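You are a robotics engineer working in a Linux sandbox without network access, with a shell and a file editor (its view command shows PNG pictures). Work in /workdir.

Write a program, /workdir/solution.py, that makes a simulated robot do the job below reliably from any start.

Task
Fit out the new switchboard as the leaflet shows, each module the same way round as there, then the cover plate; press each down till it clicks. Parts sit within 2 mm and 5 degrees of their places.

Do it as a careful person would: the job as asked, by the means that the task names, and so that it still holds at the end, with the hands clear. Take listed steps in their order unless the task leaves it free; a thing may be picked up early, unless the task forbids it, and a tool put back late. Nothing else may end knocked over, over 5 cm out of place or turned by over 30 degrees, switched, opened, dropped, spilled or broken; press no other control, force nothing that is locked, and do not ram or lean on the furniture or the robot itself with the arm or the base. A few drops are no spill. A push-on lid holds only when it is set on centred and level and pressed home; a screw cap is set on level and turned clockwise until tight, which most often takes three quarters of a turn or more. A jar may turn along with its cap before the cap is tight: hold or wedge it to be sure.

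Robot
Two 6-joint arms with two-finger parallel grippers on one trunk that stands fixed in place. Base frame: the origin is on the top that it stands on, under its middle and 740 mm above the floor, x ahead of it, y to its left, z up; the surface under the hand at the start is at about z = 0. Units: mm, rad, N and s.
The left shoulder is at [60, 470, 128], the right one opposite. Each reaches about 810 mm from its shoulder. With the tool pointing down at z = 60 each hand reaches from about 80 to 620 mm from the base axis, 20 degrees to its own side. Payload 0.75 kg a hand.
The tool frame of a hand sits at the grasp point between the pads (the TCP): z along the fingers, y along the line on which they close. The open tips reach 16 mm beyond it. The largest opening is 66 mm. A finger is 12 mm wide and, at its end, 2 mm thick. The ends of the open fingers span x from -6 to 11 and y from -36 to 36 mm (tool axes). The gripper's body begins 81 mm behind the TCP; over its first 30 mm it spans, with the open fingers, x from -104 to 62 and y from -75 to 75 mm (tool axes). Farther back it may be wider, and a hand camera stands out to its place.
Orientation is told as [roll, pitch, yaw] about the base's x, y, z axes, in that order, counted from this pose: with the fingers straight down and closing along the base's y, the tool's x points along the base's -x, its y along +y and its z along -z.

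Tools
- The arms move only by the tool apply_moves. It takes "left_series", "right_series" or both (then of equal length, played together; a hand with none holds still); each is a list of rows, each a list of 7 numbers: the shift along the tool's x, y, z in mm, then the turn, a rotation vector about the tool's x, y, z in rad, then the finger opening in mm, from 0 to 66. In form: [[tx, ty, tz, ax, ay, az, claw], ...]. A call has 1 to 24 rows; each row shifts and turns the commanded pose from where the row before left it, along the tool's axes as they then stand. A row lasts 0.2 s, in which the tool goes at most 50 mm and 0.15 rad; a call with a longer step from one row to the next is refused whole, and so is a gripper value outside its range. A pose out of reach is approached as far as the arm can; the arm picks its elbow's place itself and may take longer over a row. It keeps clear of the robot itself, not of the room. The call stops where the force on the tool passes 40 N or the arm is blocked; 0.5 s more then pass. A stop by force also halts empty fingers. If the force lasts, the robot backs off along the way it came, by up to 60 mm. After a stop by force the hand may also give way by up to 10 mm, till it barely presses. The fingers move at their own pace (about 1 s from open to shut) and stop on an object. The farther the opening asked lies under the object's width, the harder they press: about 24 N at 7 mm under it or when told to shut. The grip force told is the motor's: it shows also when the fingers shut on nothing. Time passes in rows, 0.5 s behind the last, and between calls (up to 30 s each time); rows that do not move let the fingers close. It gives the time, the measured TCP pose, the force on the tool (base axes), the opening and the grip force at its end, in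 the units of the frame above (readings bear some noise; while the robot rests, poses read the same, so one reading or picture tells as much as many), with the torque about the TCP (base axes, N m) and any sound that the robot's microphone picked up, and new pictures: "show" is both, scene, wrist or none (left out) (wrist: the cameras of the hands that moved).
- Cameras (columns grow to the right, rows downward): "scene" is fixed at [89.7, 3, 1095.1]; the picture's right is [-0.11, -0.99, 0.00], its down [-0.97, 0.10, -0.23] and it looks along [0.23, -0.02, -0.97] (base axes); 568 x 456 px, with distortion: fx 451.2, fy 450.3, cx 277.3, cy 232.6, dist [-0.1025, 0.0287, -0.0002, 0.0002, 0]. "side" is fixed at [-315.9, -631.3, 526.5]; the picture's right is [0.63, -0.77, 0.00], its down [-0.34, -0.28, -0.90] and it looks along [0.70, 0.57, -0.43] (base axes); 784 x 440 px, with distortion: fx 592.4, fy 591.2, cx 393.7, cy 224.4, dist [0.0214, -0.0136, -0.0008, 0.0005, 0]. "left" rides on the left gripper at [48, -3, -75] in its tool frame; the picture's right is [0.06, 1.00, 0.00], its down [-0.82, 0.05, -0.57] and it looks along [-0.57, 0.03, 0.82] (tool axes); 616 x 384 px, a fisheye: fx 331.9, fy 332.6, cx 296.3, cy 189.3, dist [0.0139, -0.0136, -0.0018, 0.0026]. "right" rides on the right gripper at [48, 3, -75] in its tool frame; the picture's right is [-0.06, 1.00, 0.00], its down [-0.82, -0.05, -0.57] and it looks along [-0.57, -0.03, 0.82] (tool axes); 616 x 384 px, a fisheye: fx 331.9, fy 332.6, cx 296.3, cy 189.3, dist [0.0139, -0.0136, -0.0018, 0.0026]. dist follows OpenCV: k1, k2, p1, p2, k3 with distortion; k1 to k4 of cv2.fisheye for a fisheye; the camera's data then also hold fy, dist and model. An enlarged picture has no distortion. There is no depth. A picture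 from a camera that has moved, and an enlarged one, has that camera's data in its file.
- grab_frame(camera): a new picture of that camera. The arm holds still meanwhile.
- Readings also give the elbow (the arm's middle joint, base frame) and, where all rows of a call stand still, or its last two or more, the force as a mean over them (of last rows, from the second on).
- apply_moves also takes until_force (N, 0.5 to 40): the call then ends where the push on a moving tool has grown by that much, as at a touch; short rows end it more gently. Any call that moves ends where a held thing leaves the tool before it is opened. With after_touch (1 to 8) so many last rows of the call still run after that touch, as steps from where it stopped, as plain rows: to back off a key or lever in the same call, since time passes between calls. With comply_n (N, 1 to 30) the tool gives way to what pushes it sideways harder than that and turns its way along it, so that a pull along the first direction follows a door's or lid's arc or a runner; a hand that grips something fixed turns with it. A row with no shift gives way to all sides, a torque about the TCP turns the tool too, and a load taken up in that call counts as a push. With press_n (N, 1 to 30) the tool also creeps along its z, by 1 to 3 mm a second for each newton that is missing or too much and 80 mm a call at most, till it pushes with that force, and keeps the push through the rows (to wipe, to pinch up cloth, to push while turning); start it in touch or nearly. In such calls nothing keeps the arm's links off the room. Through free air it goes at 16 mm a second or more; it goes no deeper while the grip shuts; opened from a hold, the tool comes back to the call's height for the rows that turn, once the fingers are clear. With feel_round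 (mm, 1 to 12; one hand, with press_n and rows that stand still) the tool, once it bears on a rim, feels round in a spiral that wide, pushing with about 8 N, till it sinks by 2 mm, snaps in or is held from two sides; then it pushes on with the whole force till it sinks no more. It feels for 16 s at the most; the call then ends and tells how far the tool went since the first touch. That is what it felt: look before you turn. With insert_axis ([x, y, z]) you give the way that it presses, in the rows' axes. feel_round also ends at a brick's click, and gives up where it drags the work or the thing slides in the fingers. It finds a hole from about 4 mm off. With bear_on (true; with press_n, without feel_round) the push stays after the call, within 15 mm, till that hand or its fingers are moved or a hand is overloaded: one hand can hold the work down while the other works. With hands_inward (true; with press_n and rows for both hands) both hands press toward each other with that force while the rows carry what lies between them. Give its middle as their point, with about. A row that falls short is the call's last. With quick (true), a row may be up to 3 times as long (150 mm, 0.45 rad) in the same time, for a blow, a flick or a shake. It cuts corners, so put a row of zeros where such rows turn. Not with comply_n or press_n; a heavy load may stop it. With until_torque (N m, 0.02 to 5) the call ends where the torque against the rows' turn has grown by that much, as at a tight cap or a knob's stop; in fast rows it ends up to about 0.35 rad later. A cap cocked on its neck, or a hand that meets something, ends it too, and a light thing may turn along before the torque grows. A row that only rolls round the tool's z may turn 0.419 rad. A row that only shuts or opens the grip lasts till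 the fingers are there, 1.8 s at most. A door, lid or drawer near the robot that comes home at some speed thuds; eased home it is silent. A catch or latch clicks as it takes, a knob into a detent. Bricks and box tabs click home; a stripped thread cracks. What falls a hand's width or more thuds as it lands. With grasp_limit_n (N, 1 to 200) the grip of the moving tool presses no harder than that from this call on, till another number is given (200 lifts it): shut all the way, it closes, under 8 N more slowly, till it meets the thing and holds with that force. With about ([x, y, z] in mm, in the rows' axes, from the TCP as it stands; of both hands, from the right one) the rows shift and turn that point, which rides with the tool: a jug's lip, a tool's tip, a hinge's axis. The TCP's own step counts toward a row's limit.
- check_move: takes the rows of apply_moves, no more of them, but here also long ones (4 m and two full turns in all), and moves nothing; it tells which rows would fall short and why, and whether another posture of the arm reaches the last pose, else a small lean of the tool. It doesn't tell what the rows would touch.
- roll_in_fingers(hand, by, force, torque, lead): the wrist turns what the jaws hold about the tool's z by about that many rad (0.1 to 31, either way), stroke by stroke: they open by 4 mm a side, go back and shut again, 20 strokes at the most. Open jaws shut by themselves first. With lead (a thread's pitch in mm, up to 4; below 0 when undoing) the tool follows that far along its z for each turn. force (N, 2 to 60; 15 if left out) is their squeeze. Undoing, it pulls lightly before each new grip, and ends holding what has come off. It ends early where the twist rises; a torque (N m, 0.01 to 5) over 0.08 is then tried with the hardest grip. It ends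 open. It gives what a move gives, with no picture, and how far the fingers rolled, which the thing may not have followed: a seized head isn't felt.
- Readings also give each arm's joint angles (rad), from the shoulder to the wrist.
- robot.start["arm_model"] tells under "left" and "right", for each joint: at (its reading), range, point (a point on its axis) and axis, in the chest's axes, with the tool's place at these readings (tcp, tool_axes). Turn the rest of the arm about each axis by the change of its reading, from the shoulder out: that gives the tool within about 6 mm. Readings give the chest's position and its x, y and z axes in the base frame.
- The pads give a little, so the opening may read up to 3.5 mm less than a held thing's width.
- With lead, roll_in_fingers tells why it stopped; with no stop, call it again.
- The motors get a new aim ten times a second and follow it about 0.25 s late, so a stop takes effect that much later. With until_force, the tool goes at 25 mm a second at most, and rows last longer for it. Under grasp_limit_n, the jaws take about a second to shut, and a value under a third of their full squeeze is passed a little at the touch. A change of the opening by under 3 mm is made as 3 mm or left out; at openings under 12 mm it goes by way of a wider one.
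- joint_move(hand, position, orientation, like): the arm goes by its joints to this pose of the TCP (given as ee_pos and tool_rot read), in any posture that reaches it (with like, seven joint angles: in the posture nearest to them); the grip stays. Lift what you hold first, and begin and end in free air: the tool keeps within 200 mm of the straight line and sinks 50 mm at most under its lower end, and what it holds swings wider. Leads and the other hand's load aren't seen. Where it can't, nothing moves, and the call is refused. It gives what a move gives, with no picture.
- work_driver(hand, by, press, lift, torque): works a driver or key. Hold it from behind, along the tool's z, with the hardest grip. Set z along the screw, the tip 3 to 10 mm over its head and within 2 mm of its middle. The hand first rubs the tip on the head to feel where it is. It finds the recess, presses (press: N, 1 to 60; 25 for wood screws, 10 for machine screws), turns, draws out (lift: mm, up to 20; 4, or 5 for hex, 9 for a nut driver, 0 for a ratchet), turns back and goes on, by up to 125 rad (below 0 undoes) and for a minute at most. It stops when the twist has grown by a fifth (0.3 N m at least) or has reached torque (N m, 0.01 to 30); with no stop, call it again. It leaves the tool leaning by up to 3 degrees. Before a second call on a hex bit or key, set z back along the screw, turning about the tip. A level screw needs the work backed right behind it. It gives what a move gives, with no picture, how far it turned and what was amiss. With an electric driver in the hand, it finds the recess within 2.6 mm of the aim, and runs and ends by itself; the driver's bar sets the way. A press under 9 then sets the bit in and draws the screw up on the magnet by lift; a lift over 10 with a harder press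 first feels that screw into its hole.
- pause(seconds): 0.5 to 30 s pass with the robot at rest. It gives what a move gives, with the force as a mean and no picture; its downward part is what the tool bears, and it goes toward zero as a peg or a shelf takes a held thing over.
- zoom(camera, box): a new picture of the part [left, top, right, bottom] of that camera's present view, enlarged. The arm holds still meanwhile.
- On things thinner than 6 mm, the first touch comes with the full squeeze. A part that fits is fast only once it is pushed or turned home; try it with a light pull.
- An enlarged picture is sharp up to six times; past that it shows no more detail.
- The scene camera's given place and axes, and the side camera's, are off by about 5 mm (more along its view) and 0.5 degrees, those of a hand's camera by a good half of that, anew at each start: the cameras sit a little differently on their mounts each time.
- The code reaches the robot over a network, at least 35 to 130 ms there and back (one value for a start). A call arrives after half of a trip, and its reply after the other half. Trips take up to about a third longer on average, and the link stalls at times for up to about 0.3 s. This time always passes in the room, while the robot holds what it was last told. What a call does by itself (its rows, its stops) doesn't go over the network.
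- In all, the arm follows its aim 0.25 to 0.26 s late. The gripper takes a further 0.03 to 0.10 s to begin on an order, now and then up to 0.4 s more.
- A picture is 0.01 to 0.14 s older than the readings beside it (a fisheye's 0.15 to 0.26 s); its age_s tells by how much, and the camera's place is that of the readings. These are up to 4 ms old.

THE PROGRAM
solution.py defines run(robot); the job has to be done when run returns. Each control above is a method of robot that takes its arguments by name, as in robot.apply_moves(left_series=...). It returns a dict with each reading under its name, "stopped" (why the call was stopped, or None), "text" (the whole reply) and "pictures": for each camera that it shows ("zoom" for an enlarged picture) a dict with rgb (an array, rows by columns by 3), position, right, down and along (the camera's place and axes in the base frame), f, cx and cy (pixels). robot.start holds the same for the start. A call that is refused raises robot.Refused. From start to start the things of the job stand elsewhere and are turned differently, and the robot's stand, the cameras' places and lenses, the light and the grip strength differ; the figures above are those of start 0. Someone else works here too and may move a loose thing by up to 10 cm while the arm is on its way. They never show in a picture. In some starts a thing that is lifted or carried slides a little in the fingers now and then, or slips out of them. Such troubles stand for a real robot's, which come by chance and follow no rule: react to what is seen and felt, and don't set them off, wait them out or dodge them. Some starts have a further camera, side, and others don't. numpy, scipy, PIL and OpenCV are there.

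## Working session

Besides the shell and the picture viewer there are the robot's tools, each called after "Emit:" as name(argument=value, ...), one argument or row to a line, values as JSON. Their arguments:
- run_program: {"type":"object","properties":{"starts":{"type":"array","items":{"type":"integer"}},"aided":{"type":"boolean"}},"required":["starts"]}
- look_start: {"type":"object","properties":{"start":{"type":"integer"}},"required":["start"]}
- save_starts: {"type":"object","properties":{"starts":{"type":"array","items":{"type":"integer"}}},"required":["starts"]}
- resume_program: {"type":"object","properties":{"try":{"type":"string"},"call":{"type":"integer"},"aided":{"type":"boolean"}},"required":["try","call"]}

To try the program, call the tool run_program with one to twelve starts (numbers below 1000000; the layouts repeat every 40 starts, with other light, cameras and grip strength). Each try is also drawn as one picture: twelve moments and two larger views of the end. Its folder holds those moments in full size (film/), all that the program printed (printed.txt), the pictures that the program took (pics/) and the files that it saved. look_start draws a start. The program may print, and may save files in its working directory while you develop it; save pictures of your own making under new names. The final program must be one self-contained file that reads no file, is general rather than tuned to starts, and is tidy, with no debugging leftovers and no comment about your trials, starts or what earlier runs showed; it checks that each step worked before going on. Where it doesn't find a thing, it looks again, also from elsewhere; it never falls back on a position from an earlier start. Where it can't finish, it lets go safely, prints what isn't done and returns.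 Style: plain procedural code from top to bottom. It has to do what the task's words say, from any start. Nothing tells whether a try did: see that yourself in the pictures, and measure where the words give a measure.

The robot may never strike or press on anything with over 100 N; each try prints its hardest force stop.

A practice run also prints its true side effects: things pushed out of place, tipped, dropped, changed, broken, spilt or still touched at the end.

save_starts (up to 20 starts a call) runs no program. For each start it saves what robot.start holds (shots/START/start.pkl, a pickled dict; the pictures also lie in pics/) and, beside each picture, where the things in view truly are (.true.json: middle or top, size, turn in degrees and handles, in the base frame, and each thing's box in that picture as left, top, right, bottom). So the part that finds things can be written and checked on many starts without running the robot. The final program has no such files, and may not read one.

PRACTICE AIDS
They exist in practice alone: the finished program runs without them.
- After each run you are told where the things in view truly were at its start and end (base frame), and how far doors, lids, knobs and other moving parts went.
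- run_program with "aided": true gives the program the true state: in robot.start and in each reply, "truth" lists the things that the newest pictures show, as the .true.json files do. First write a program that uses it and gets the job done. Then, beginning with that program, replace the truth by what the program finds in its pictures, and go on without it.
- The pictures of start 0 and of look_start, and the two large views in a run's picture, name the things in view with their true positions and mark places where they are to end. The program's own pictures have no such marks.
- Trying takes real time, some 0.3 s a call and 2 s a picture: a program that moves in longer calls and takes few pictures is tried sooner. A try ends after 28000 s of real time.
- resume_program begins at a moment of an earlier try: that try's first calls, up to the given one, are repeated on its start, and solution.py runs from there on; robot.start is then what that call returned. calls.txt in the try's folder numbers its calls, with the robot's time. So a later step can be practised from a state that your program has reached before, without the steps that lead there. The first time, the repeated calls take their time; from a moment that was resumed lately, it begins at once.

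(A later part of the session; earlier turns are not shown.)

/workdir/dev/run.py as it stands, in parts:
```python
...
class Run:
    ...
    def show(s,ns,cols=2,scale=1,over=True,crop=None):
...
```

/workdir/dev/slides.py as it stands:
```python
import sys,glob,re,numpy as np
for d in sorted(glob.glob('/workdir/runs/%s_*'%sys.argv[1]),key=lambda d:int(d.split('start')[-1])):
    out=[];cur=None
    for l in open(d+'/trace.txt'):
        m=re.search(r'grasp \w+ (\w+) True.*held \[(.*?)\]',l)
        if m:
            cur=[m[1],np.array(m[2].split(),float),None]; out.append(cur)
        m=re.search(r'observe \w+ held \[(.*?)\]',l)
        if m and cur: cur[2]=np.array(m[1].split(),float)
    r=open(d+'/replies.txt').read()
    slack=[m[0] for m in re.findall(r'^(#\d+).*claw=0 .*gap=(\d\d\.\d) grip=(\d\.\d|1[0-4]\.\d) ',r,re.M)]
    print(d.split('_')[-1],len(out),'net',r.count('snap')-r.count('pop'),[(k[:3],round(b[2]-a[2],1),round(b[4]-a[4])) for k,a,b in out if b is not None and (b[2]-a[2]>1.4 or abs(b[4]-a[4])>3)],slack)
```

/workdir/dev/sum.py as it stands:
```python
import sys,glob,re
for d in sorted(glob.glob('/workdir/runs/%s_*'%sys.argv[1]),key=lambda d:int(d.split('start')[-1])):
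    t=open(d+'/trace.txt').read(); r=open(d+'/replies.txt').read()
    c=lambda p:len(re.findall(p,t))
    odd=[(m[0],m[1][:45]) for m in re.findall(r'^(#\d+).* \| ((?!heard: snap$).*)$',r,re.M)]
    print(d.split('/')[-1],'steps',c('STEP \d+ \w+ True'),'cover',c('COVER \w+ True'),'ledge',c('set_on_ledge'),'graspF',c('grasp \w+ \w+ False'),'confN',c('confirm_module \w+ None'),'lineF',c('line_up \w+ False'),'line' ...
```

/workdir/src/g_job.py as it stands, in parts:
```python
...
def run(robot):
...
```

Emit:
run_program(
  starts=[40,41,42,43,44,46,47,48,49,50,51,75],
)

```text
start 40: the program ran to its end; ended at 534 s after 468 calls; force stops 0; side effects: none; picture: runs/022_start40/film.png
truly, at the start (base frame, mm): switchboard box middle [333.0, -13.0, 24.0], turned -88.0 degrees; white switch module middle [407.0, 405.0, 20.0], turned -87.0 degrees; white switch module middle [329.0, 239.0, 20.0], turned -87.0 degrees; white switch module middle [412.0, 299.0, 20.0], turned -87.0 degrees; white switch module middle [321.0, 400.0, 20.0], turned -87.0 degrees; fan regulator module middle [332.0, 180.0, 24.0], turned -87.0 degrees; pilot lamp module middle [409.0, 352.0, 19.0], turned -87.0 degrees; red switch module middle [326.0, 294.0, 20.0], turned -87.0 degrees; socket module middle [418.0, 184.0, 18.0], turned -87.0 degrees; charger module middle [415.0, 244.0, 18.0], turned -87.0 degrees; blank module middle [323.0, 347.0, 18.0], turned -87.0 degrees; cover plate middle [293.0, -314.0, 17.0], turned -12.0 degrees; cover tray middle [369.0, -347.0, 9.0], turned -112.0 degrees; module tray middle [369.0, 288.0, 6.0], turned -87.0 degrees; folded yellow baby t-shirt middle [270.0, -755.0, 30.0], turned -89.0 degrees; folded yellow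 baby t-shirt middle [278.0, -752.0, 10.0], turned -91.0 degrees
truly, at the end (base frame, mm): switchboard box middle [333.0, -13.0, 24.0], turned -88.0 degrees; white switch module middle [359.0, 0.0, 45.0], turned -88.0 degrees; white switch module middle [358.0, 47.0, 45.0], turned -88.0 degrees; white switch module middle [359.0, 23.0, 45.0], turned -88.0 degrees; white switch module middle [360.0, -23.0, 45.0], turned -88.0 degrees; fan regulator module middle [362.0, -59.0, 49.0], turned -88.0 degrees; pilot lamp module middle [292.0, 45.0, 44.0], turned -88.0 degrees; red switch module middle [293.0, 21.0, 45.0], turned -88.0 degrees; socket module middle [294.0, -14.0, 43.0], turned -88.0 degrees; charger module middle [295.0, -49.0, 43.0], turned -88.0 degrees; blank module middle [296.0, -73.0, 43.0], turned -88.0 degrees; cover plate middle [327.0, -13.0, 51.0], turned 92.0 degrees; cover tray middle [368.0, -347.0, 9.0], turned -112.0 degrees; module tray middle [369.0, 288.0, 6.0], turned -87.0 degrees; folded yellow baby t-shirt middle [270.0, -755.0, 30.0], turned -89.0 degrees; folded yellow baby t-shirt middle [278.0, -752.0, 10.0], turned -91.0 degrees

start 41: the program ran to its end; ended at 591 s after 536 calls; force stops 0; side effects: none; picture: runs/022_start41/film.png
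truly, at the start (base frame, mm): switchboard box middle [296.0, -33.0, 24.0], turned -168.0 degrees; white switch module middle [421.0, 380.0, 20.0], turned -93.0 degrees; white switch module middle [327.0, 224.0, 20.0], turned -93.0 degrees; white switch module middle [416.0, 274.0, 20.0], turned -93.0 degrees; white switch module middle [335.0, 385.0, 20.0], turned -93.0 degrees; fan regulator module middle [324.0, 164.0, 24.0], turned -93.0 degrees; pilot lamp module middle [418.0, 327.0, 19.0], turned -93.0 degrees; red switch module middle [330.0, 279.0, 20.0], turned -93.0 degrees; socket module middle [410.0, 160.0, 18.0], turned -93.0 degrees; charger module middle [413.0, 219.0, 18.0], turned -93.0 degrees; blank module middle [332.0, 332.0, 18.0], turned -93.0 degrees; cover plate middle [427.0, -418.0, 21.0], turned 160.0 degrees; module tray middle [372.0, 268.0, 6.0], turned -93.0 degrees; switchboard leaflet middle [628.0, -19.0, 133.0], turned -91.0 degrees; cover tray middle [338.0, -374.0, 9.0], turned -66.0 degrees
truly, at the end (base frame, mm): switchboard box middle [296.0, -33.0, 24.0], turned -168.0 degrees; white switch module middle [336.0, -52.0, 45.0], turned -168.0 degrees; white switch module middle [359.0, -47.0, 45.0], turned -168.0 degrees; white switch module middle [313.0, -57.0, 45.0], turned -168.0 degrees; white switch module middle [290.0, -62.0, 45.0], turned -168.0 degrees; fan regulator module middle [256.0, -70.0, 49.0], turned -168.0 degrees; pilot lamp module middle [345.0, 17.0, 44.0], turned -168.0 degrees; red switch module middle [322.0, 12.0, 45.0], turned -168.0 degrees; socket module middle [288.0, 5.0, 43.0], turned -168.0 degrees; charger module middle [254.0, -3.0, 43.0], turned -168.0 degrees; blank module middle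 [231.0, -8.0, 43.0], turned -168.0 degrees; cover plate middle [295.0, -27.0, 51.0], turned -168.0 degrees; cover tray middle [343.0, -370.0, 9.0], turned -66.0 degrees; module tray middle [372.0, 268.0, 6.0], turned -93.0 degrees; folded yellow baby t-shirt middle [270.0, -755.0, 30.0], turned -89.0 degrees; folded yellow baby t-shirt middle [278.0, -752.0, 10.0], turned -91.0 degrees

start 42: the program ran to its end; ended at 561 s after 469 calls; force stops 0; side effects: none; picture: runs/022_start42/film.png
truly, at the start (base frame, mm): switchboard box middle [237.0, -29.0, 24.0], turned 43.0 degrees; white switch module middle [432.0, 405.0, 20.0], turned -95.0 degrees; white switch module middle [332.0, 252.0, 20.0], turned -95.0 degrees; white switch module middle [423.0, 300.0, 20.0], turned -95.0 degrees; white switch module middle [346.0, 413.0, 20.0], turned -95.0 degrees; fan regulator module middle [327.0, 193.0, 24.0], turned -95.0 degrees; pilot lamp module middle [427.0, 353.0, 19.0], turned -95.0 degrees; red switch module middle [337.0, 307.0, 20.0], turned -95.0 degrees; socket module middle [413.0, 185.0, 18.0], turned -95.0 degrees; charger module middle [418.0, 245.0, 18.0], turned -95.0 degrees; blank module middle [342.0, 360.0, 18.0], turned -95.0 degrees; cover plate middle [329.0, -404.0, 19.0], turned 30.0 degrees; switchboard leaflet middle [623.0, -47.0, 133.0], turned -90.0 degrees; module tray middle [379.0, 294.0, 6.0], turned -95.0 degrees; cover tray middle [336.0, -351.0, 9.0], turned -74.0 degrees
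truly, at the end (base frame, mm): switchboard box middle [237.0, -29.0, 24.0], turned 43.0 degrees; white switch module middle [228.0, -2.0, 45.0], turned 43.0 degrees; white switch module middle [176.0, -50.0, 45.0], turned 43.0 degrees; white switch module middle [193.0, -34.0, 45.0], turned 43.0 degrees; white switch module middle [210.0, -18.0, 45.0], turned 43.0 degrees; fan regulator module middle [253.0, 23.0, 49.0], turned 43.0 degrees; pilot lamp module middle [221.0, -98.0, 44.0], turned 43.0 degrees; red switch module middle [238.0, -82.0, 45.0], turned 43.0 degrees; socket module middle [264.0, -58.0, 43.0], turned 43.0 degrees; charger module middle [290.0, -34.0, 43.0], turned 43.0 degrees; blank module middle [307.0, -18.0, 43.0], turned 44.0 degrees; cover plate middle [242.0, -34.0, 51.0], turned 43.0 degrees; cover tray middle [336.0, -351.0, 9.0], turned -74.0 degrees; module tray middle [379.0, 294.0, 6.0], turned -95.0 degrees; folded yellow baby t-shirt middle [270.0, -755.0, 30.0], turned -89.0 degrees; folded yellow baby t-shirt middle [278.0, -752.0, 10.0], turned -91.0 degrees

start 43: the program ran to its end; ended at 614 s after 506 calls; force stops 0; side effects: none; picture: runs/022_start43/film.png
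truly, at the start (base frame, mm): switchboard box middle [335.0, -8.0, 24.0], turned -179.0 degrees; white switch module middle [433.0, 385.0, 20.0], turned -94.0 degrees; white switch module middle [336.0, 231.0, 20.0], turned -94.0 degrees; white switch module middle [425.0, 279.0, 20.0], turned -94.0 degrees; white switch module middle [347.0, 391.0, 20.0], turned -94.0 degrees; fan regulator module middle [331.0, 171.0, 24.0], turned -94.0 degrees; pilot lamp module middle [429.0, 332.0, 19.0], turned -94.0 degrees; red switch module middle [340.0, 285.0, 20.0], turned -94.0 degrees; socket module middle [417.0, 165.0, 18.0], turned -94.0 degrees; charger module middle [422.0, 224.0, 18.0], turned -94.0 degrees; blank module middle [344.0, 338.0, 18.0], turned -94.0 degrees; cover plate middle [206.0, -211.0, 16.0], turned -175.0 degrees; module tray middle [382.0, 273.0, 6.0], turned -94.0 degrees; switchboard leaflet middle [625.0, 7.0, 133.0], turned -90.0 degrees; cover tray middle [301.0, -331.0, 9.0], turned -88.0 degrees
truly, at the end (base frame, mm): switchboard box middle [335.0, -8.0, 24.0], turned -179.0 degrees; white switch module middle [370.0, -34.0, 45.0], turned -179.0 degrees; white switch module middle [394.0, -34.0, 45.0], turned -179.0 degrees; white switch module middle [347.0, -35.0, 45.0], turned -180.0 degrees; white switch module middle [323.0, -35.0, 45.0], turned -179.0 degrees; fan regulator module middle [288.0, -35.0, 49.0], turned -179.0 degrees; pilot lamp module middle [393.0, 32.0, 44.0], turned -180.0 degrees; red switch module middle [369.0, 32.0, 45.0], turned -180.0 degrees; socket module middle [334.0, 31.0, 43.0], turned -179.0 degrees; charger module middle [299.0, 31.0, 43.0], turned -179.0 degrees; blank module middle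 [275.0, 31.0, 43.0], turned -179.0 degrees; cover plate middle [335.0, -2.0, 51.0], turned 1.0 degrees; cover tray middle [300.0, -325.0, 9.0], turned -89.0 degrees; module tray middle [382.0, 273.0, 6.0], turned -94.0 degrees; folded yellow baby t-shirt middle [270.0, -755.0, 30.0], turned -89.0 degrees; folded yellow baby t-shirt middle [278.0, -752.0, 10.0], turned -91.0 degrees

start 44: the program ran to its end; ended at 493 s after 432 calls; force stops 0; side effects: none; picture: runs/022_start44/film.png
truly, at the start (base frame, mm): switchboard box middle [315.0, -15.0, 24.0], turned 9.0 degrees; white switch module middle [417.0, 384.0, 20.0], turned -89.0 degrees; white switch module middle [332.0, 222.0, 20.0], turned -89.0 degrees; white switch module middle [418.0, 278.0, 20.0], turned -89.0 degrees; white switch module middle [331.0, 383.0, 20.0], turned -89.0 degrees; fan regulator module middle [333.0, 162.0, 24.0], turned -89.0 degrees; pilot lamp module middle [417.0, 331.0, 19.0], turned -89.0 degrees; red switch module middle [332.0, 277.0, 20.0], turned -89.0 degrees; socket module middle [419.0, 163.0, 18.0], turned -89.0 degrees; charger module middle [418.0, 223.0, 18.0], turned -89.0 degrees; blank module middle [331.0, 330.0, 18.0], turned -89.0 degrees; cover plate middle [316.0, -434.0, 22.0], turned -82.0 degrees; cover tray middle [322.0, -336.0, 9.0], turned -74.0 degrees; module tray middle [375.0, 269.0, 6.0], turned -89.0 degrees; folded yellow baby t-shirt middle [270.0, -755.0, 30.0], turned -89.0 degrees; folded yellow baby t-shirt middle [278.0, -752.0, 10.0], turned -91.0 degrees
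truly, at the end (base frame, mm): switchboard box middle [315.0, -15.0, 24.0], turned 9.0 degrees; white switch module middle [323.0, 13.0, 45.0], turned 9.0 degrees; white switch module middle [253.0, 2.0, 45.0], turned 10.0 degrees; white switch module middle [276.0, 6.0, 45.0], turned 9.0 degrees; white switch module middle [299.0, 9.0, 45.0], turned 9.0 degrees; fan regulator module middle [357.0, 19.0, 49.0], turned 9.0 degrees; pilot lamp module middle [264.0, -63.0, 44.0], turned 10.0 degrees; red switch module middle [287.0, -60.0, 45.0], turned 9.0 degrees; socket module middle [322.0, -54.0, 43.0], turned 9.0 degrees; charger module middle [356.0, -48.0, 43.0], turned 9.0 degrees; blank module middle [380.0, -45.0, 43.0], turned 9.0 degrees; cover plate middle [316.0, -21.0, 51.0], turned -171.0 degrees; cover tray middle [329.0, -334.0, 9.0], turned -73.0 degrees; module tray middle [375.0, 269.0, 6.0], turned -89.0 degrees; folded yellow baby t-shirt middle [270.0, -755.0, 30.0], turned -89.0 degrees; folded yellow baby t-shirt middle [278.0, -752.0, 10.0], turned -91.0 degrees

start 46: the program ran to its end; ended at 441 s after 423 calls; force stops 0; side effects: none; picture: runs/022_start46/film.png
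truly, at the start (base frame, mm): switchboard box middle [327.0, -18.0, 24.0], turned -93.0 degrees; white switch module middle [446.0, 409.0, 20.0], turned -89.0 degrees; white switch module middle [363.0, 247.0, 20.0], turned -89.0 degrees; white switch module middle [448.0, 304.0, 20.0], turned -89.0 degrees; white switch module middle [360.0, 408.0, 20.0], turned -89.0 degrees; fan regulator module middle [364.0, 187.0, 24.0], turned -89.0 degrees; pilot lamp module middle [447.0, 356.0, 19.0], turned -89.0 degrees; red switch module middle [362.0, 302.0, 20.0], turned -89.0 degrees; socket module middle [450.0, 189.0, 18.0], turned -89.0 degrees; charger module middle [449.0, 249.0, 18.0], turned -89.0 degrees; blank module middle [361.0, 355.0, 18.0], turned -89.0 degrees; cover plate middle [253.0, -337.0, 17.0], turned -49.0 degrees; module tray middle [405.0, 294.0, 6.0], turned -89.0 degrees; switchboard leaflet middle [626.0, -94.0, 133.0], turned -89.0 degrees; cover tray middle [349.0, -338.0, 9.0], turned -106.0 degrees
truly, at the end (base frame, mm): switchboard box middle [327.0, -18.0, 24.0], turned -93.0 degrees; white switch module middle [355.0, -7.0, 45.0], turned -93.0 degrees; white switch module middle [357.0, 40.0, 45.0], turned -93.0 degrees; white switch module middle [356.0, 16.0, 45.0], turned -93.0 degrees; white switch module middle [354.0, -31.0, 45.0], turned -93.0 degrees; fan regulator module middle [352.0, -66.0, 49.0], turned -93.0 degrees; pilot lamp module middle [291.0, 43.0, 44.0], turned -93.0 degrees; red switch module middle [290.0, 19.0, 45.0], turned -93.0 degrees; socket module middle [288.0, -16.0, 43.0], turned -93.0 degrees; charger module middle [287.0, -51.0, 43.0], turned -93.0 degrees; blank module middle [285.0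, -75.0, 43.0], turned -93.0 degrees; cover plate middle [321.0, -17.0, 51.0], turned 87.0 degrees; cover tray middle [347.0, -331.0, 9.0], turned -100.0 degrees; module tray middle [405.0, 294.0, 6.0], turned -89.0 degrees; folded yellow baby t-shirt middle [270.0, -755.0, 30.0], turned -89.0 degrees; folded yellow baby t-shirt middle [278.0, -752.0, 10.0], turned -91.0 degrees

start 47: the program ran to its end; ended at 546 s after 476 calls; force stops 0; side effects: none; picture: runs/022_start47/film.png
truly, at the start (base frame, mm): switchboard box middle [318.0, -34.0, 24.0], turned -20.0 degrees; white switch module middle [407.0, 380.0, 20.0], turned -85.0 degrees; white switch module middle [336.0, 212.0, 20.0], turned -85.0 degrees; white switch module middle [416.0, 274.0, 20.0], turned -85.0 degrees; white switch module middle [321.0, 372.0, 20.0], turned -85.0 degrees; fan regulator module middle [341.0, 152.0, 24.0], turned -85.0 degrees; pilot lamp module middle [412.0, 327.0, 19.0], turned -85.0 degrees; red switch module middle [331.0, 267.0, 20.0], turned -85.0 degrees; socket module middle [427.0, 160.0, 18.0], turned -85.0 degrees; charger module middle [421.0, 220.0, 18.0], turned -85.0 degrees; blank module middle [326.0, 319.0, 18.0], turned -85.0 degrees; cover plate middle [259.0, -376.0, 18.0], turned -65.0 degrees; module tray middle [374.0, 262.0, 6.0], turned -85.0 degrees; switchboard leaflet middle [618.0, -26.0, 133.0], turned -87.0 degrees; cover tray middle [340.0, -335.0, 9.0], turned -81.0 degrees
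truly, at the end (base frame, mm): switchboard box middle [318.0, -34.0, 24.0], turned -20.0 degrees; white switch module middle [295.0, 4.0, 45.0], turned -20.0 degrees; white switch module middle [339.0, -13.0, 45.0], turned -20.0 degrees; white switch module middle [317.0, -4.0, 45.0], turned -20.0 degrees; white switch module middle [273.0, 12.0, 45.0], turned -20.0 degrees; fan regulator module middle [372.0, -25.0, 49.0], turned -20.0 degrees; pilot lamp module middle [250.0, -50.0, 44.0], turned -20.0 degrees; red switch module middle [272.0, -58.0, 45.0], turned -20.0 degrees; socket module middle [305.0, -70.0, 43.0], turned -20.0 degrees; charger module middle [338.0, -83.0, 43.0], turned -20.0 degrees; blank module middle [360.0, -91.0, 43.0], turned -20.0 degrees; cover plate middle [316.0, -40.0, 51.0], turned -20.0 degrees; cover tray middle [340.0, -335.0, 9.0], turned -81.0 degrees; module tray middle [374.0, 262.0, 6.0], turned -85.0 degrees; folded yellow baby t-shirt middle [270.0, -755.0, 30.0], turned -89.0 degrees; folded yellow baby t-shirt middle [278.0, -752.0, 10.0], turned -91.0 degrees

start 48: the program ran to its end; ended at 454 s after 437 calls; force stops 0; side effects: none; picture: runs/022_start48/film.png
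truly, at the start (base frame, mm): switchboard box middle [363.0, -27.0, 24.0], turned -100.0 degrees; white switch module middle [419.0, 410.0, 20.0], turned -88.0 degrees; white switch module middle [340.0, 245.0, 20.0], turned -88.0 degrees; white switch module middle [424.0, 304.0, 20.0], turned -88.0 degrees; white switch module middle [333.0, 406.0, 20.0], turned -88.0 degrees; fan regulator module middle [343.0, 185.0, 24.0], turned -88.0 degrees; pilot lamp module middle [421.0, 357.0, 19.0], turned -88.0 degrees; red switch module middle [338.0, 300.0, 20.0], turned -88.0 degrees; socket module middle [429.0, 189.0, 18.0], turned -88.0 degrees; charger module middle [426.0, 249.0, 18.0], turned -88.0 degrees; blank module middle [336.0, 353.0, 18.0], turned -88.0 degrees; cover plate middle [331.0, -430.0, 21.0], turned 179.0 degrees; module tray middle [381.0, 293.0, 6.0], turned -88.0 degrees; switchboard leaflet middle [617.0, -16.0, 133.0], turned -90.0 degrees; cover tray middle [384.0, -363.0, 9.0], turned -100.0 degrees
truly, at the end (base frame, mm): switchboard box middle [363.0, -27.0, 24.0], turned -100.0 degrees; white switch module middle [391.0, -20.0, 45.0], turned -100.0 degrees; white switch module middle [400.0, 26.0, 45.0], turned -100.0 degrees; white switch module middle [396.0, 3.0, 45.0], turned -100.0 degrees; white switch module middle [387.0, -44.0, 45.0], turned -100.0 degrees; fan regulator module middle [381.0, -78.0, 49.0], turned -100.0 degrees; pilot lamp module middle [335.0, 37.0, 44.0], turned -100.0 degrees; red switch module middle [331.0, 14.0, 45.0], turned -100.0 degrees; socket module middle [324.0, -21.0, 43.0], turned -100.0 degrees; charger module middle [318.0, -55.0, 43.0], turned -100.0 degrees; blank module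 middle [314.0, -78.0, 43.0], turned -100.0 degrees; cover plate middle [357.0, -26.0, 51.0], turned 80.0 degrees; cover tray middle [385.0, -355.0, 9.0], turned -100.0 degrees; module tray middle [381.0, 293.0, 6.0], turned -87.0 degrees; folded yellow baby t-shirt middle [270.0, -755.0, 30.0], turned -89.0 degrees; folded yellow baby t-shirt middle [278.0, -752.0, 10.0], turned -91.0 degrees

start 49: the program ran to its end; ended at 502 s after 470 calls; force stops 0; side effects: none; picture: runs/022_start49/film.png
truly, at the start (base frame, mm): switchboard box middle [299.0, -27.0, 24.0], turned -77.0 degrees; white switch module middle [426.0, 392.0, 20.0], turned -89.0 degrees; white switch module middle [343.0, 230.0, 20.0], turned -89.0 degrees; white switch module middle [428.0, 286.0, 20.0], turned -89.0 degrees; white switch module middle [340.0, 391.0, 20.0], turned -89.0 degrees; fan regulator module middle [344.0, 170.0, 24.0], turned -89.0 degrees; pilot lamp module middle [427.0, 339.0, 19.0], turned -89.0 degrees; red switch module middle [342.0, 285.0, 20.0], turned -89.0 degrees; socket module middle [430.0, 171.0, 18.0], turned -89.0 degrees; charger module middle [429.0, 231.0, 18.0], turned -89.0 degrees; blank module middle [341.0, 338.0, 18.0], turned -89.0 degrees; cover plate middle [299.0, -396.0, 19.0], turned -80.0 degrees; cover tray middle [302.0, -344.0, 9.0], turned -73.0 degrees; folded yellow baby t-shirt middle [270.0, -755.0, 30.0], turned -89.0 degrees; folded yellow baby t-shirt middle [278.0, -752.0, 10.0], turned -91.0 degrees; module tray middle [385.0, 277.0, 6.0], turned -89.0 degrees
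truly, at the end (base frame, mm): switchboard box middle [299.0, -27.0, 24.0], turned -77.0 degrees; white switch module middle [328.0, -32.0, 45.0], turned -77.0 degrees; white switch module middle [323.0, -9.0, 45.0], turned -77.0 degrees; white switch module middle [317.0, 14.0, 45.0], turned -77.0 degrees; white switch module middle [312.0, 37.0, 45.0], turned -77.0 degrees; fan regulator module middle [336.0, -67.0, 49.0], turned -77.0 degrees; pilot lamp module middle [248.0, 22.0, 44.0], turned -77.0 degrees; red switch module middle [253.0, -1.0, 45.0], turned -77.0 degrees; socket module middle [261.0, -36.0, 43.0], turned -77.0 degrees; charger module middle [269.0, -70.0, 43.0], turned -77.0 degrees; blank module middle [274.0, -93.0, 43.0], turned -77.0 degrees; cover plate middle [293.0, -28.0, 51.0], turned 103.0 degrees; cover tray middle [302.0, -344.0, 9.0], turned -73.0 degrees; module tray middle [385.0, 277.0, 6.0], turned -89.0 degrees; folded yellow baby t-shirt middle [270.0, -755.0, 30.0], turned -89.0 degrees; folded yellow baby t-shirt middle [278.0, -752.0, 10.0], turned -91.0 degrees

start 50: the program ran to its end; ended at 597 s after 498 calls; force stops 0; side effects: none; picture: runs/022_start50/film.png
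truly, at the start (base frame, mm): switchboard box middle [326.0, -13.0, 24.0], turned 5.0 degrees; white switch module middle [430.0, 412.0, 20.0], turned -98.0 degrees; white switch module middle [322.0, 265.0, 20.0], turned -98.0 degrees; white switch module middle [415.0, 307.0, 20.0], turned -98.0 degrees; white switch module middle [345.0, 424.0, 20.0], turned -98.0 degrees; fan regulator module middle [314.0, 205.0, 24.0], turned -98.0 degrees; pilot lamp module middle [423.0, 359.0, 19.0], turned -98.0 degrees; red switch module middle [330.0, 319.0, 20.0], turned -98.0 degrees; socket module middle [399.0, 193.0, 18.0], turned -98.0 degrees; charger module middle [407.0, 252.0, 18.0], turned -98.0 degrees; blank module middle [338.0, 372.0, 18.0], turned -98.0 degrees; cover plate middle [293.0, -336.0, 20.0], turned -96.0 degrees; module tray middle [371.0, 304.0, 6.0], turned -98.0 degrees; switchboard leaflet middle [620.0, 20.0, 133.0], turned -90.0 degrees; cover tray middle [344.0, -304.0, 9.0], turned -100.0 degrees
truly, at the end (base frame, mm): switchboard box middle [326.0, -13.0, 24.0], turned 5.0 degrees; white switch module middle [335.0, 15.0, 45.0], turned 5.0 degrees; white switch module middle [288.0, 11.0, 45.0], turned 5.0 degrees; white switch module middle [312.0, 13.0, 45.0], turned 5.0 degrees; white switch module middle [265.0, 9.0, 45.0], turned 5.0 degrees; fan regulator module middle [370.0, 18.0, 49.0], turned 5.0 degrees; pilot lamp module middle [270.0, -57.0, 44.0], turned 5.0 degrees; red switch module middle [294.0, -55.0, 45.0], turned 5.0 degrees; socket module middle [329.0, -52.0, 43.0], turned 5.0 degrees; charger module middle [364.0, -49.0, 43.0], turned 5.0 degrees; blank module middle [387.0, -47.0, 43.0], turned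 5.0 degrees; cover plate middle [326.0, -19.0, 51.0], turned -175.0 degrees; cover tray middle [344.0, -304.0, 9.0], turned -100.0 degrees; module tray middle [372.0, 304.0, 6.0], turned -98.0 degrees; folded yellow baby t-shirt middle [270.0, -705.0, 30.0], turned -89.0 degrees; folded yellow baby t-shirt middle [278.0, -702.0, 10.0], turned -91.0 degrees

start 51: the program ran to its end; ended at 501 s after 439 calls; force stops 0; side effects: none; picture: runs/022_start51/film.png
truly, at the start (base frame, mm): switchboard box middle [280.0, -17.0, 24.0], turned 94.0 degrees; white switch module middle [382.0, 412.0, 20.0], turned -76.0 degrees; white switch module middle [338.0, 235.0, 20.0], turned -76.0 degrees; white switch module middle [408.0, 309.0, 20.0], turned -76.0 degrees; white switch module middle [299.0, 391.0, 20.0], turned -76.0 degrees; fan regulator module middle [352.0, 176.0, 24.0], turned -76.0 degrees; pilot lamp module middle [395.0, 360.0, 19.0], turned -76.0 degrees; red switch module middle [324.0, 288.0, 20.0], turned -76.0 degrees; socket module middle [436.0, 197.0, 18.0], turned -76.0 degrees; charger module middle [421.0, 255.0, 18.0], turned -76.0 degrees; blank module middle [312.0, 339.0, 18.0], turned -76.0 degrees; cover plate middle [269.0, -303.0, 22.0], turned -74.0 degrees; module tray middle [368.0, 290.0, 6.0], turned -76.0 degrees; switchboard leaflet middle [623.0, -7.0, 133.0], turned -92.0 degrees; cover tray middle [308.0, -306.0, 9.0], turned -101.0 degrees
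truly, at the end (base frame, mm): switchboard box middle [279.0, -17.0, 24.0], turned 94.0 degrees; white switch module middle [255.0, -55.0, 45.0], turned 94.0 degrees; white switch module middle [251.0, -8.0, 45.0], turned 94.0 degrees; white switch module middle [253.0, -31.0, 45.0], turned 94.0 degrees; white switch module middle [256.0, -78.0, 45.0], turned 94.0 degrees; fan regulator module middle [249.0, 27.0, 49.0], turned 94.0 degrees; pilot lamp module middle [322.0, -73.0, 44.0], turned 94.0 degrees; red switch module middle [321.0, -50.0, 45.0], turned 94.0 degrees; socket module middle [318.0, -15.0, 43.0], turned 94.0 degrees; charger module middle [315.0, 21.0, 43.0], turned 95.0 degrees; blank module middle [314.0, 44.0, 43.0], turned 94.0 degrees; cover plate middle [285.0, -17.0, 51.0], turned -86.0 degrees; cover tray middle [308.0, -306.0, 9.0], turned -101.0 degrees; module tray middle [368.0, 290.0, 6.0], turned -76.0 degrees; folded yellow baby t-shirt middle [270.0, -755.0, 30.0], turned -89.0 degrees; folded yellow baby t-shirt middle [278.0, -752.0, 10.0], turned -91.0 degrees

start 75: the program ran to its end; ended at 456 s after 386 calls; force stops 0; side effects: none; picture: runs/022_start75/film.png
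truly, at the start (base frame, mm): switchboard box middle [345.0, -5.0, 24.0], turned -168.0 degrees; white switch module middle [449.0, 392.0, 20.0], turned -93.0 degrees; white switch module middle [355.0, 236.0, 20.0], turned -93.0 degrees; white switch module middle [444.0, 286.0, 20.0], turned -93.0 degrees; white switch module middle [363.0, 396.0, 20.0], turned -93.0 degrees; fan regulator module middle [352.0, 176.0, 24.0], turned -93.0 degrees; pilot lamp module middle [446.0, 339.0, 19.0], turned -93.0 degrees; red switch module middle [358.0, 291.0, 20.0], turned -93.0 degrees; socket module middle [438.0, 172.0, 18.0], turned -93.0 degrees; charger module middle [441.0, 231.0, 18.0], turned -93.0 degrees; blank module middle [360.0, 343.0, 18.0], turned -93.0 degrees; cover plate middle [335.0, -335.0, 21.0], turned 66.0 degrees; cover tray middle [309.0, -272.0, 9.0], turned -103.0 degrees; module tray middle [400.0, 279.0, 6.0], turned -93.0 degrees; folded yellow baby t-shirt middle [270.0, -755.0, 30.0], turned -89.0 degrees; folded yellow baby t-shirt middle [278.0, -752.0, 10.0], turned -91.0 degrees
truly, at the end (base frame, mm): switchboard box middle [345.0, -5.0, 24.0], turned -168.0 degrees; white switch module middle [362.0, -29.0, 45.0], turned -168.0 degrees; white switch module middle [408.0, -19.0, 45.0], turned -168.0 degrees; white switch module middle [385.0, -24.0, 45.0], turned -168.0 degrees; white switch module middle [340.0, -34.0, 45.0], turned -168.0 degrees; fan regulator module middle [305.0, -42.0, 49.0], turned -168.0 degrees; pilot lamp module middle [394.0, 45.0, 44.0], turned -168.0 degrees; red switch module middle [371.0, 40.0, 45.0], turned -168.0 degrees; socket module middle [438.0, 172.0, 18.0], turned -93.0 degrees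; charger module middle [441.0, 232.0, 18.0], turned -93.0 degrees; blank module middle [360.0, 344.0, 18.0], turned -93.0 degrees; cover plate middle [335.0, -335.0, 21.0], turned 66.0 degrees; cover tray middle [309.0, -272.0, 9.0], turned -103.0 degrees; module tray middle [400.0, 280.0, 6.0], turned -93.0 degrees; folded yellow baby t-shirt middle [270.0, -755.0, 30.0], turned -89.0 degrees; folded yellow baby t-shirt middle [278.0, -752.0, 10.0], turned -91.0 degrees
Not done: module 8 (socket), the modules after it and the cover plate are not fitted
```

```bash
cd /workdir; cp -r src dev/src_022; python3 -W ignore dev/sum.py 022 | cut -c1-250; python3 dev/slides.py 022 | sed 's/np.float64//g'; awk '/STEP 6/{p=1} p' runs/022_start75/trace.txt | cut -c1-200 | head -70
```

```text
022_start40 steps 10 cover 1 ledge 0 graspF 1 confN 1 lineF 0 line 12 feed 10 press 11 calls 468 obsF 0 putback 0 []
022_start41 steps 10 cover 1 ledge 1 graspF 0 confN 0 lineF 0 line 13 feed 10 press 11 calls 536 obsF 0 putback 0 []
022_start42 steps 10 cover 1 ledge 0 graspF 1 confN 0 lineF 0 line 12 feed 10 press 11 calls 469 obsF 0 putback 0 []
022_start43 steps 10 cover 1 ledge 1 graspF 1 confN 3 lineF 0 line 13 feed 10 press 11 calls 506 obsF 0 putback 0 []
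022_start44 steps 10 cover 1 ledge 0 graspF 0 confN 0 lineF 0 line 12 feed 10 press 11 calls 432 obsF 0 putback 0 []
022_start46 steps 10 cover 1 ledge 0 graspF 0 confN 0 lineF 0 line 12 feed 10 press 11 calls 423 obsF 0 putback 0 []
022_start47 steps 10 cover 1 ledge 1 graspF 0 confN 0 lineF 0 line 13 feed 11 press 11 calls 476 obsF 0 putback 0 []
022_start48 steps 10 cover 1 ledge 0 graspF 0 confN 0 lineF 0 line 12 feed 10 press 11 calls 437 obsF 0 putback 0 []
022_start49 steps 10 cover 1 ledge 0 graspF 0 confN 0 lineF 0 line 12 feed 10 press 11 calls 470 obsF 0 putback 0 []
022_start50 steps 10 cover 1 ledge 2 graspF 2 confN 2 lineF 0 line 14 feed 10 press 11 calls 498 obsF 0 putback 0 []
022_start51 steps 10 cover 1 ledge 0 graspF 0 confN 0 lineF 0 line 12 feed 10 press 11 calls 439 obsF 0 putback 0 []
022_start75 steps 7 cover 0 ledge 0 graspF 1 confN 2 lineF 0 line 7 feed 7 press 7 calls 386 obsF 0 putback 0 []
start40 11 net 11 [('whi', (2.6), -1), ('bla', (2.6), -1)] []
start41 12 net 11 [] []
start42 11 net 11 [] []
start43 12 net 11 [('whi', (2.3), 0)] []
start44 11 net 11 [('whi', (3.3), 0), ('whi', (3.9), -1), ('fan', (5.1), 0)] []
start46 11 net 11 [] []
start47 12 net 11 [('cov', (7.6), 1)] []
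start48 11 net 11 [] []
start49 11 net 11 [] []
start50 13 net 11 [] []
start51 11 net 11 [] []
start75 7 net 7 [('whi', (2.2), -3), ('fan', (3.0), -2), ('pil', (1.5), -1)] []
#321 fit_module STEP 6 left True
#321    find in 286 socket 0.99/m1.00/c0.00/232 [434.8 165.4  19.6   0.6  -0.1 -94. ] | 0.98/m0.00/c0.00/53 [ 242.    19.6   21.1    0.1    2.1 -168.3]
#321    find in 289 socket 0.58/m0.13/c0.00/112 [436.1 215.1  21.4  -1.6   2.7  84.1] | 0.57/m0.34/c0.00/109 [427.5 218.4  21.9   0.9   0.6 175.5]
#328    find in 325 socket 0.71/m0.00/c0.40/52 [237.8  16.3  21.2   0.7  -0.1 -78.1] | 0.99/m0.00/c0.00/53 [ 242.8   16.2   21.8   -0.     2.3 -168.8]
#328    find in 328 socket 0.40/m0.02/c0.00/35 [142.3 464.6  20.9   0.2   0.1  88.8] | 0.36/m0.02/c0.00/37 [142.6 479.3  21.    0.3  -0.1  88.7]
#334    find in 331 socket 0.00/m0.00/c0.00/0 [378.1   9.2  21.    0.    0.  106.3] | 0.00/m0.00/c0.00/0 [421.5  51.2  21.    0.    0.  -73.7]
#334    find in 334 socket 0.42/m0.44/c0.47/102 [422.7 165.1  21.3  -0.2   0.5  86.2] | 0.73/m0.29/c0.00/164 [433.7 165.   22.1  -1.8   0.1  86.8]
#340    find in 337 socket 0.75/m0.00/c0.00/6 [247.    7.2  21.5  -0.    0.2   7.4] | 0.65/m0.00/c0.00/7 [248.    1.8  21.4  -0.    0.3   6.7]
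#340    find in 340 socket 0.18/m0.19/c0.00/44 [217.6 628.   20.6   0.1   0.2  -1.2] | 0.16/m0.04/c0.00/26 [149.4 628.8  21.3  -0.3   0.7  -0.8]
#346    find in 343 socket 0.00/m0.00/c0.00/0 [ 392.8  -46.6   21.     0.     0.  -173.7] | 0.00/m0.00/c0.00/0 [ 366.2  -52.2   21.     0.     0.  -173.7]
#346    find in 346 socket 0.42/m0.18/c0.00/104 [433.7 211.8  20.9  -0.9   0.1 -94.7] | 0.38/m0.00/c0.04/94 [432.9 192.8  22.1   0.5  -0.6 179.6]
#352    find in 349 socket 0.69/m0.00/c0.00/24 [239.8  36.9  20.6   0.1   0.1 -76.6] | 0.40/m0.00/c0.00/44 [ 232.4   36.2   21.1    0.2   -0.3 -169.1]
#352    find in 352 socket 0.00/m0.00/c0.00/0 [330.7  30.5  21.    0.    0.   16.3] | 0.00/m0.00/c0.00/0 [ 341.9  -42.3   21.     0.     0.  -173.7]
#359    find in 356 socket 0.52/m0.36/c0.00/97 [ 543.9 -225.9   19.     1.5   -0.7 -180. ] | 0.50/m0.19/c0.00/107 [ 547.7 -205.4   22.4   -0.8   -0.6  -81.9]
#359    find in 359 socket 0.58/m0.23/c0.00/124 [ 543.3 -208.8   24.2   -0.7    2.1  -77.4] | 0.49/m0.00/c0.00/96 [ 255.1 -396.    21.8   -1.    -3.   -22.1]
#365    find in 362 socket 0.32/m0.00/c0.00/72 [ 257.8 -398.    19.3   -2.2   -0.3  156.2] | 0.00/m0.00/c0.00/0 [ 372.4    8.7   21.     0.     0.  -163.7]
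#365    find in 365 socket 0.21/m0.00/c0.50/39 [  56.  -399.7   21.6    0.5    0.1  136.6] | 0.26/m0.00/c0.00/62 [ 326.8 -235.6   17.3    2.7   -0.2  157.7]
#371    find in 368 socket 0.80/m0.00/c0.00/32 [246.   46.5  21.6  -0.2   0.1  13.6] | 0.29/m0.14/c0.00/66 [512.3 -75.4  21.7  -0.8  -1.4 -98.7]
#371    find in 371 socket 0.38/m0.00/c0.00/90 [ 253.4 -399.    15.9    0.9    2.4  156.5] | 0.29/m0.00/c0.00/71 [ 344.  -438.2   19.7    1.9    0.9  157.7]
#377    find in 374 socket 1.00/m0.00/c0.00/23 [258.1 -64.5  20.9  -0.    0.1 103.5] | 0.00/m0.00/c0.00/0 [ 400.4    1.2   21.     0.     0.  -163.7]
#377    find in 377 socket 0.41/m0.00/c0.00/93 [ 411.5 -280.5   21.6   -0.4   -0.4  157.6] | 0.40/m0.00/c0.00/76 [ 328.9 -429.9   20.2   -0.2    0.4  -22.4]
#383    find in 380 socket 0.00/m0.00/c0.00/0 [ 434.7  -13.7   21.     0.     0.  -163.7] | 0.00/m0.00/c0.00/0 [ 436.1  -19.3   21.     0.     0.  -163.7]
#383    find in 383 socket 0.00/m0.00/c0.00/0 [296.1 -41.   21.    0.    0.  -73.7] | 0.00/m0.00/c0.00/0 [234.5  37.4  21.    0.    0.  106.3]
#384 fit_module STEP 7 left False
```

```bash
cd /workdir && python3 -W ignore - <<'EOF'
exec(open('/workdir/dev/run.py').read())
R=Run('022_start75'); R.show([286,289,334,346],2,1,over=False)
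EOF
awk -F'[# ]' '$2>=265 && $2<=300' runs/022_start75/trace.txt | cut -c1-200 | head -30
```

```text
#265 grasp left red False gap 60.3 lean 0 held None
#265 plan direct 0.0 None
#269    find in 269 red 0.32/m0.04/c0.89/48 [300.1 269.3  25.4   0.1   2.  176.1] | 0.99/m1.00/c0.16/158 [341.5 216.   23.2   0.3  -0.8 -96.3]
#272    find in 272 red 0.74/m0.01/c0.00/110 [359.1 341.7  22.4  -0.2  -2.   86.4] | 0.56/m0.00/c0.00/82 [363.5 341.5  22.   -0.4   1.4 -93.5]
#275    find in 275 red 0.66/m0.00/c0.00/98 [359.1 342.3  21.5  -0.1  -1.8  85.4] | 0.55/m0.37/c0.00/82 [365.3 342.   20.7  -0.3  -2.5  85.9]
#275 confirm_module left None F=-3.0
#275    find in 23 red 0.78/m1.00/c1.00/145 [355.8 287.1  21.    0.4   1.3 -93. ] | 0.50/m0.46/c0.33/92 [347.9 287.4  21.1   1.2   1.7 -92.6]
#275    find in 26 red 0.94/m1.00/c1.00/170 [353.2 286.3  22.5   0.3  -0.8 -94.8] | 0.59/m0.37/c0.33/97 [345.  287.1  22.3   1.2  -1.5 -95.2]
#275 plan direct 0.0 None
#279    find in 279 red 1.00/m1.00/c0.27/159 [341.1 216.   22.9   0.2  -1.  -96.7] | 0.66/m0.44/c0.21/104 [347.8 214.8  22.2   0.    0.9  83.4]
#282    find in 282 red 0.59/m0.00/c0.00/87 [358.2 342.1  21.5  -0.   -3.6  86.3] | 0.58/m0.00/c0.00/84 [364.  341.8  21.   -0.5   3.2 -93.6]
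#282 confirm_module left None F=-0.5
#289    find in 286 red 0.98/m1.00/c1.00/142 [340.5 213.   21.3   0.   -0.4 -97.4] | 0.93/m1.00/c1.00/155 [340.  213.   21.9  -0.1  -0.4 -97.7]
#289    find in 289 red 0.78/m0.00/c0.00/129 [358.1 339.5  21.3  -0.7  -0.1  86.1] | 0.71/m0.20/c0.00/133 [437.4 225.2  20.6  -1.2  -0.1  86.4]
#289 plan direct 0.0 None
#292    find in 292 red 0.97/m1.00/c0.60/149 [342.1 215.5  23.    0.3  -0.4 -96.8] | 0.54/m0.00/c0.46/84 [349.8 214.8  23.8   0.8   0.5  83.2]
#292 confirm_module left [342.1 215.5  23.    0.3  -0.4 -96.8] F=-0.4
#292 plan direct 0.0 None
#295    fit red 0.97/m0.93/153 [342.5 215.2  22.8   0.2  -0.3 -96.9]
#298    fit red 0.93/m0.90/146 [342.6 214.9  22.2   0.3  -0.4 -96.7]
#299 grasp left red True gap 42.9 lean 0 held [-0.9  0.  -5.2  0.1 -0.2 -0.1]
```

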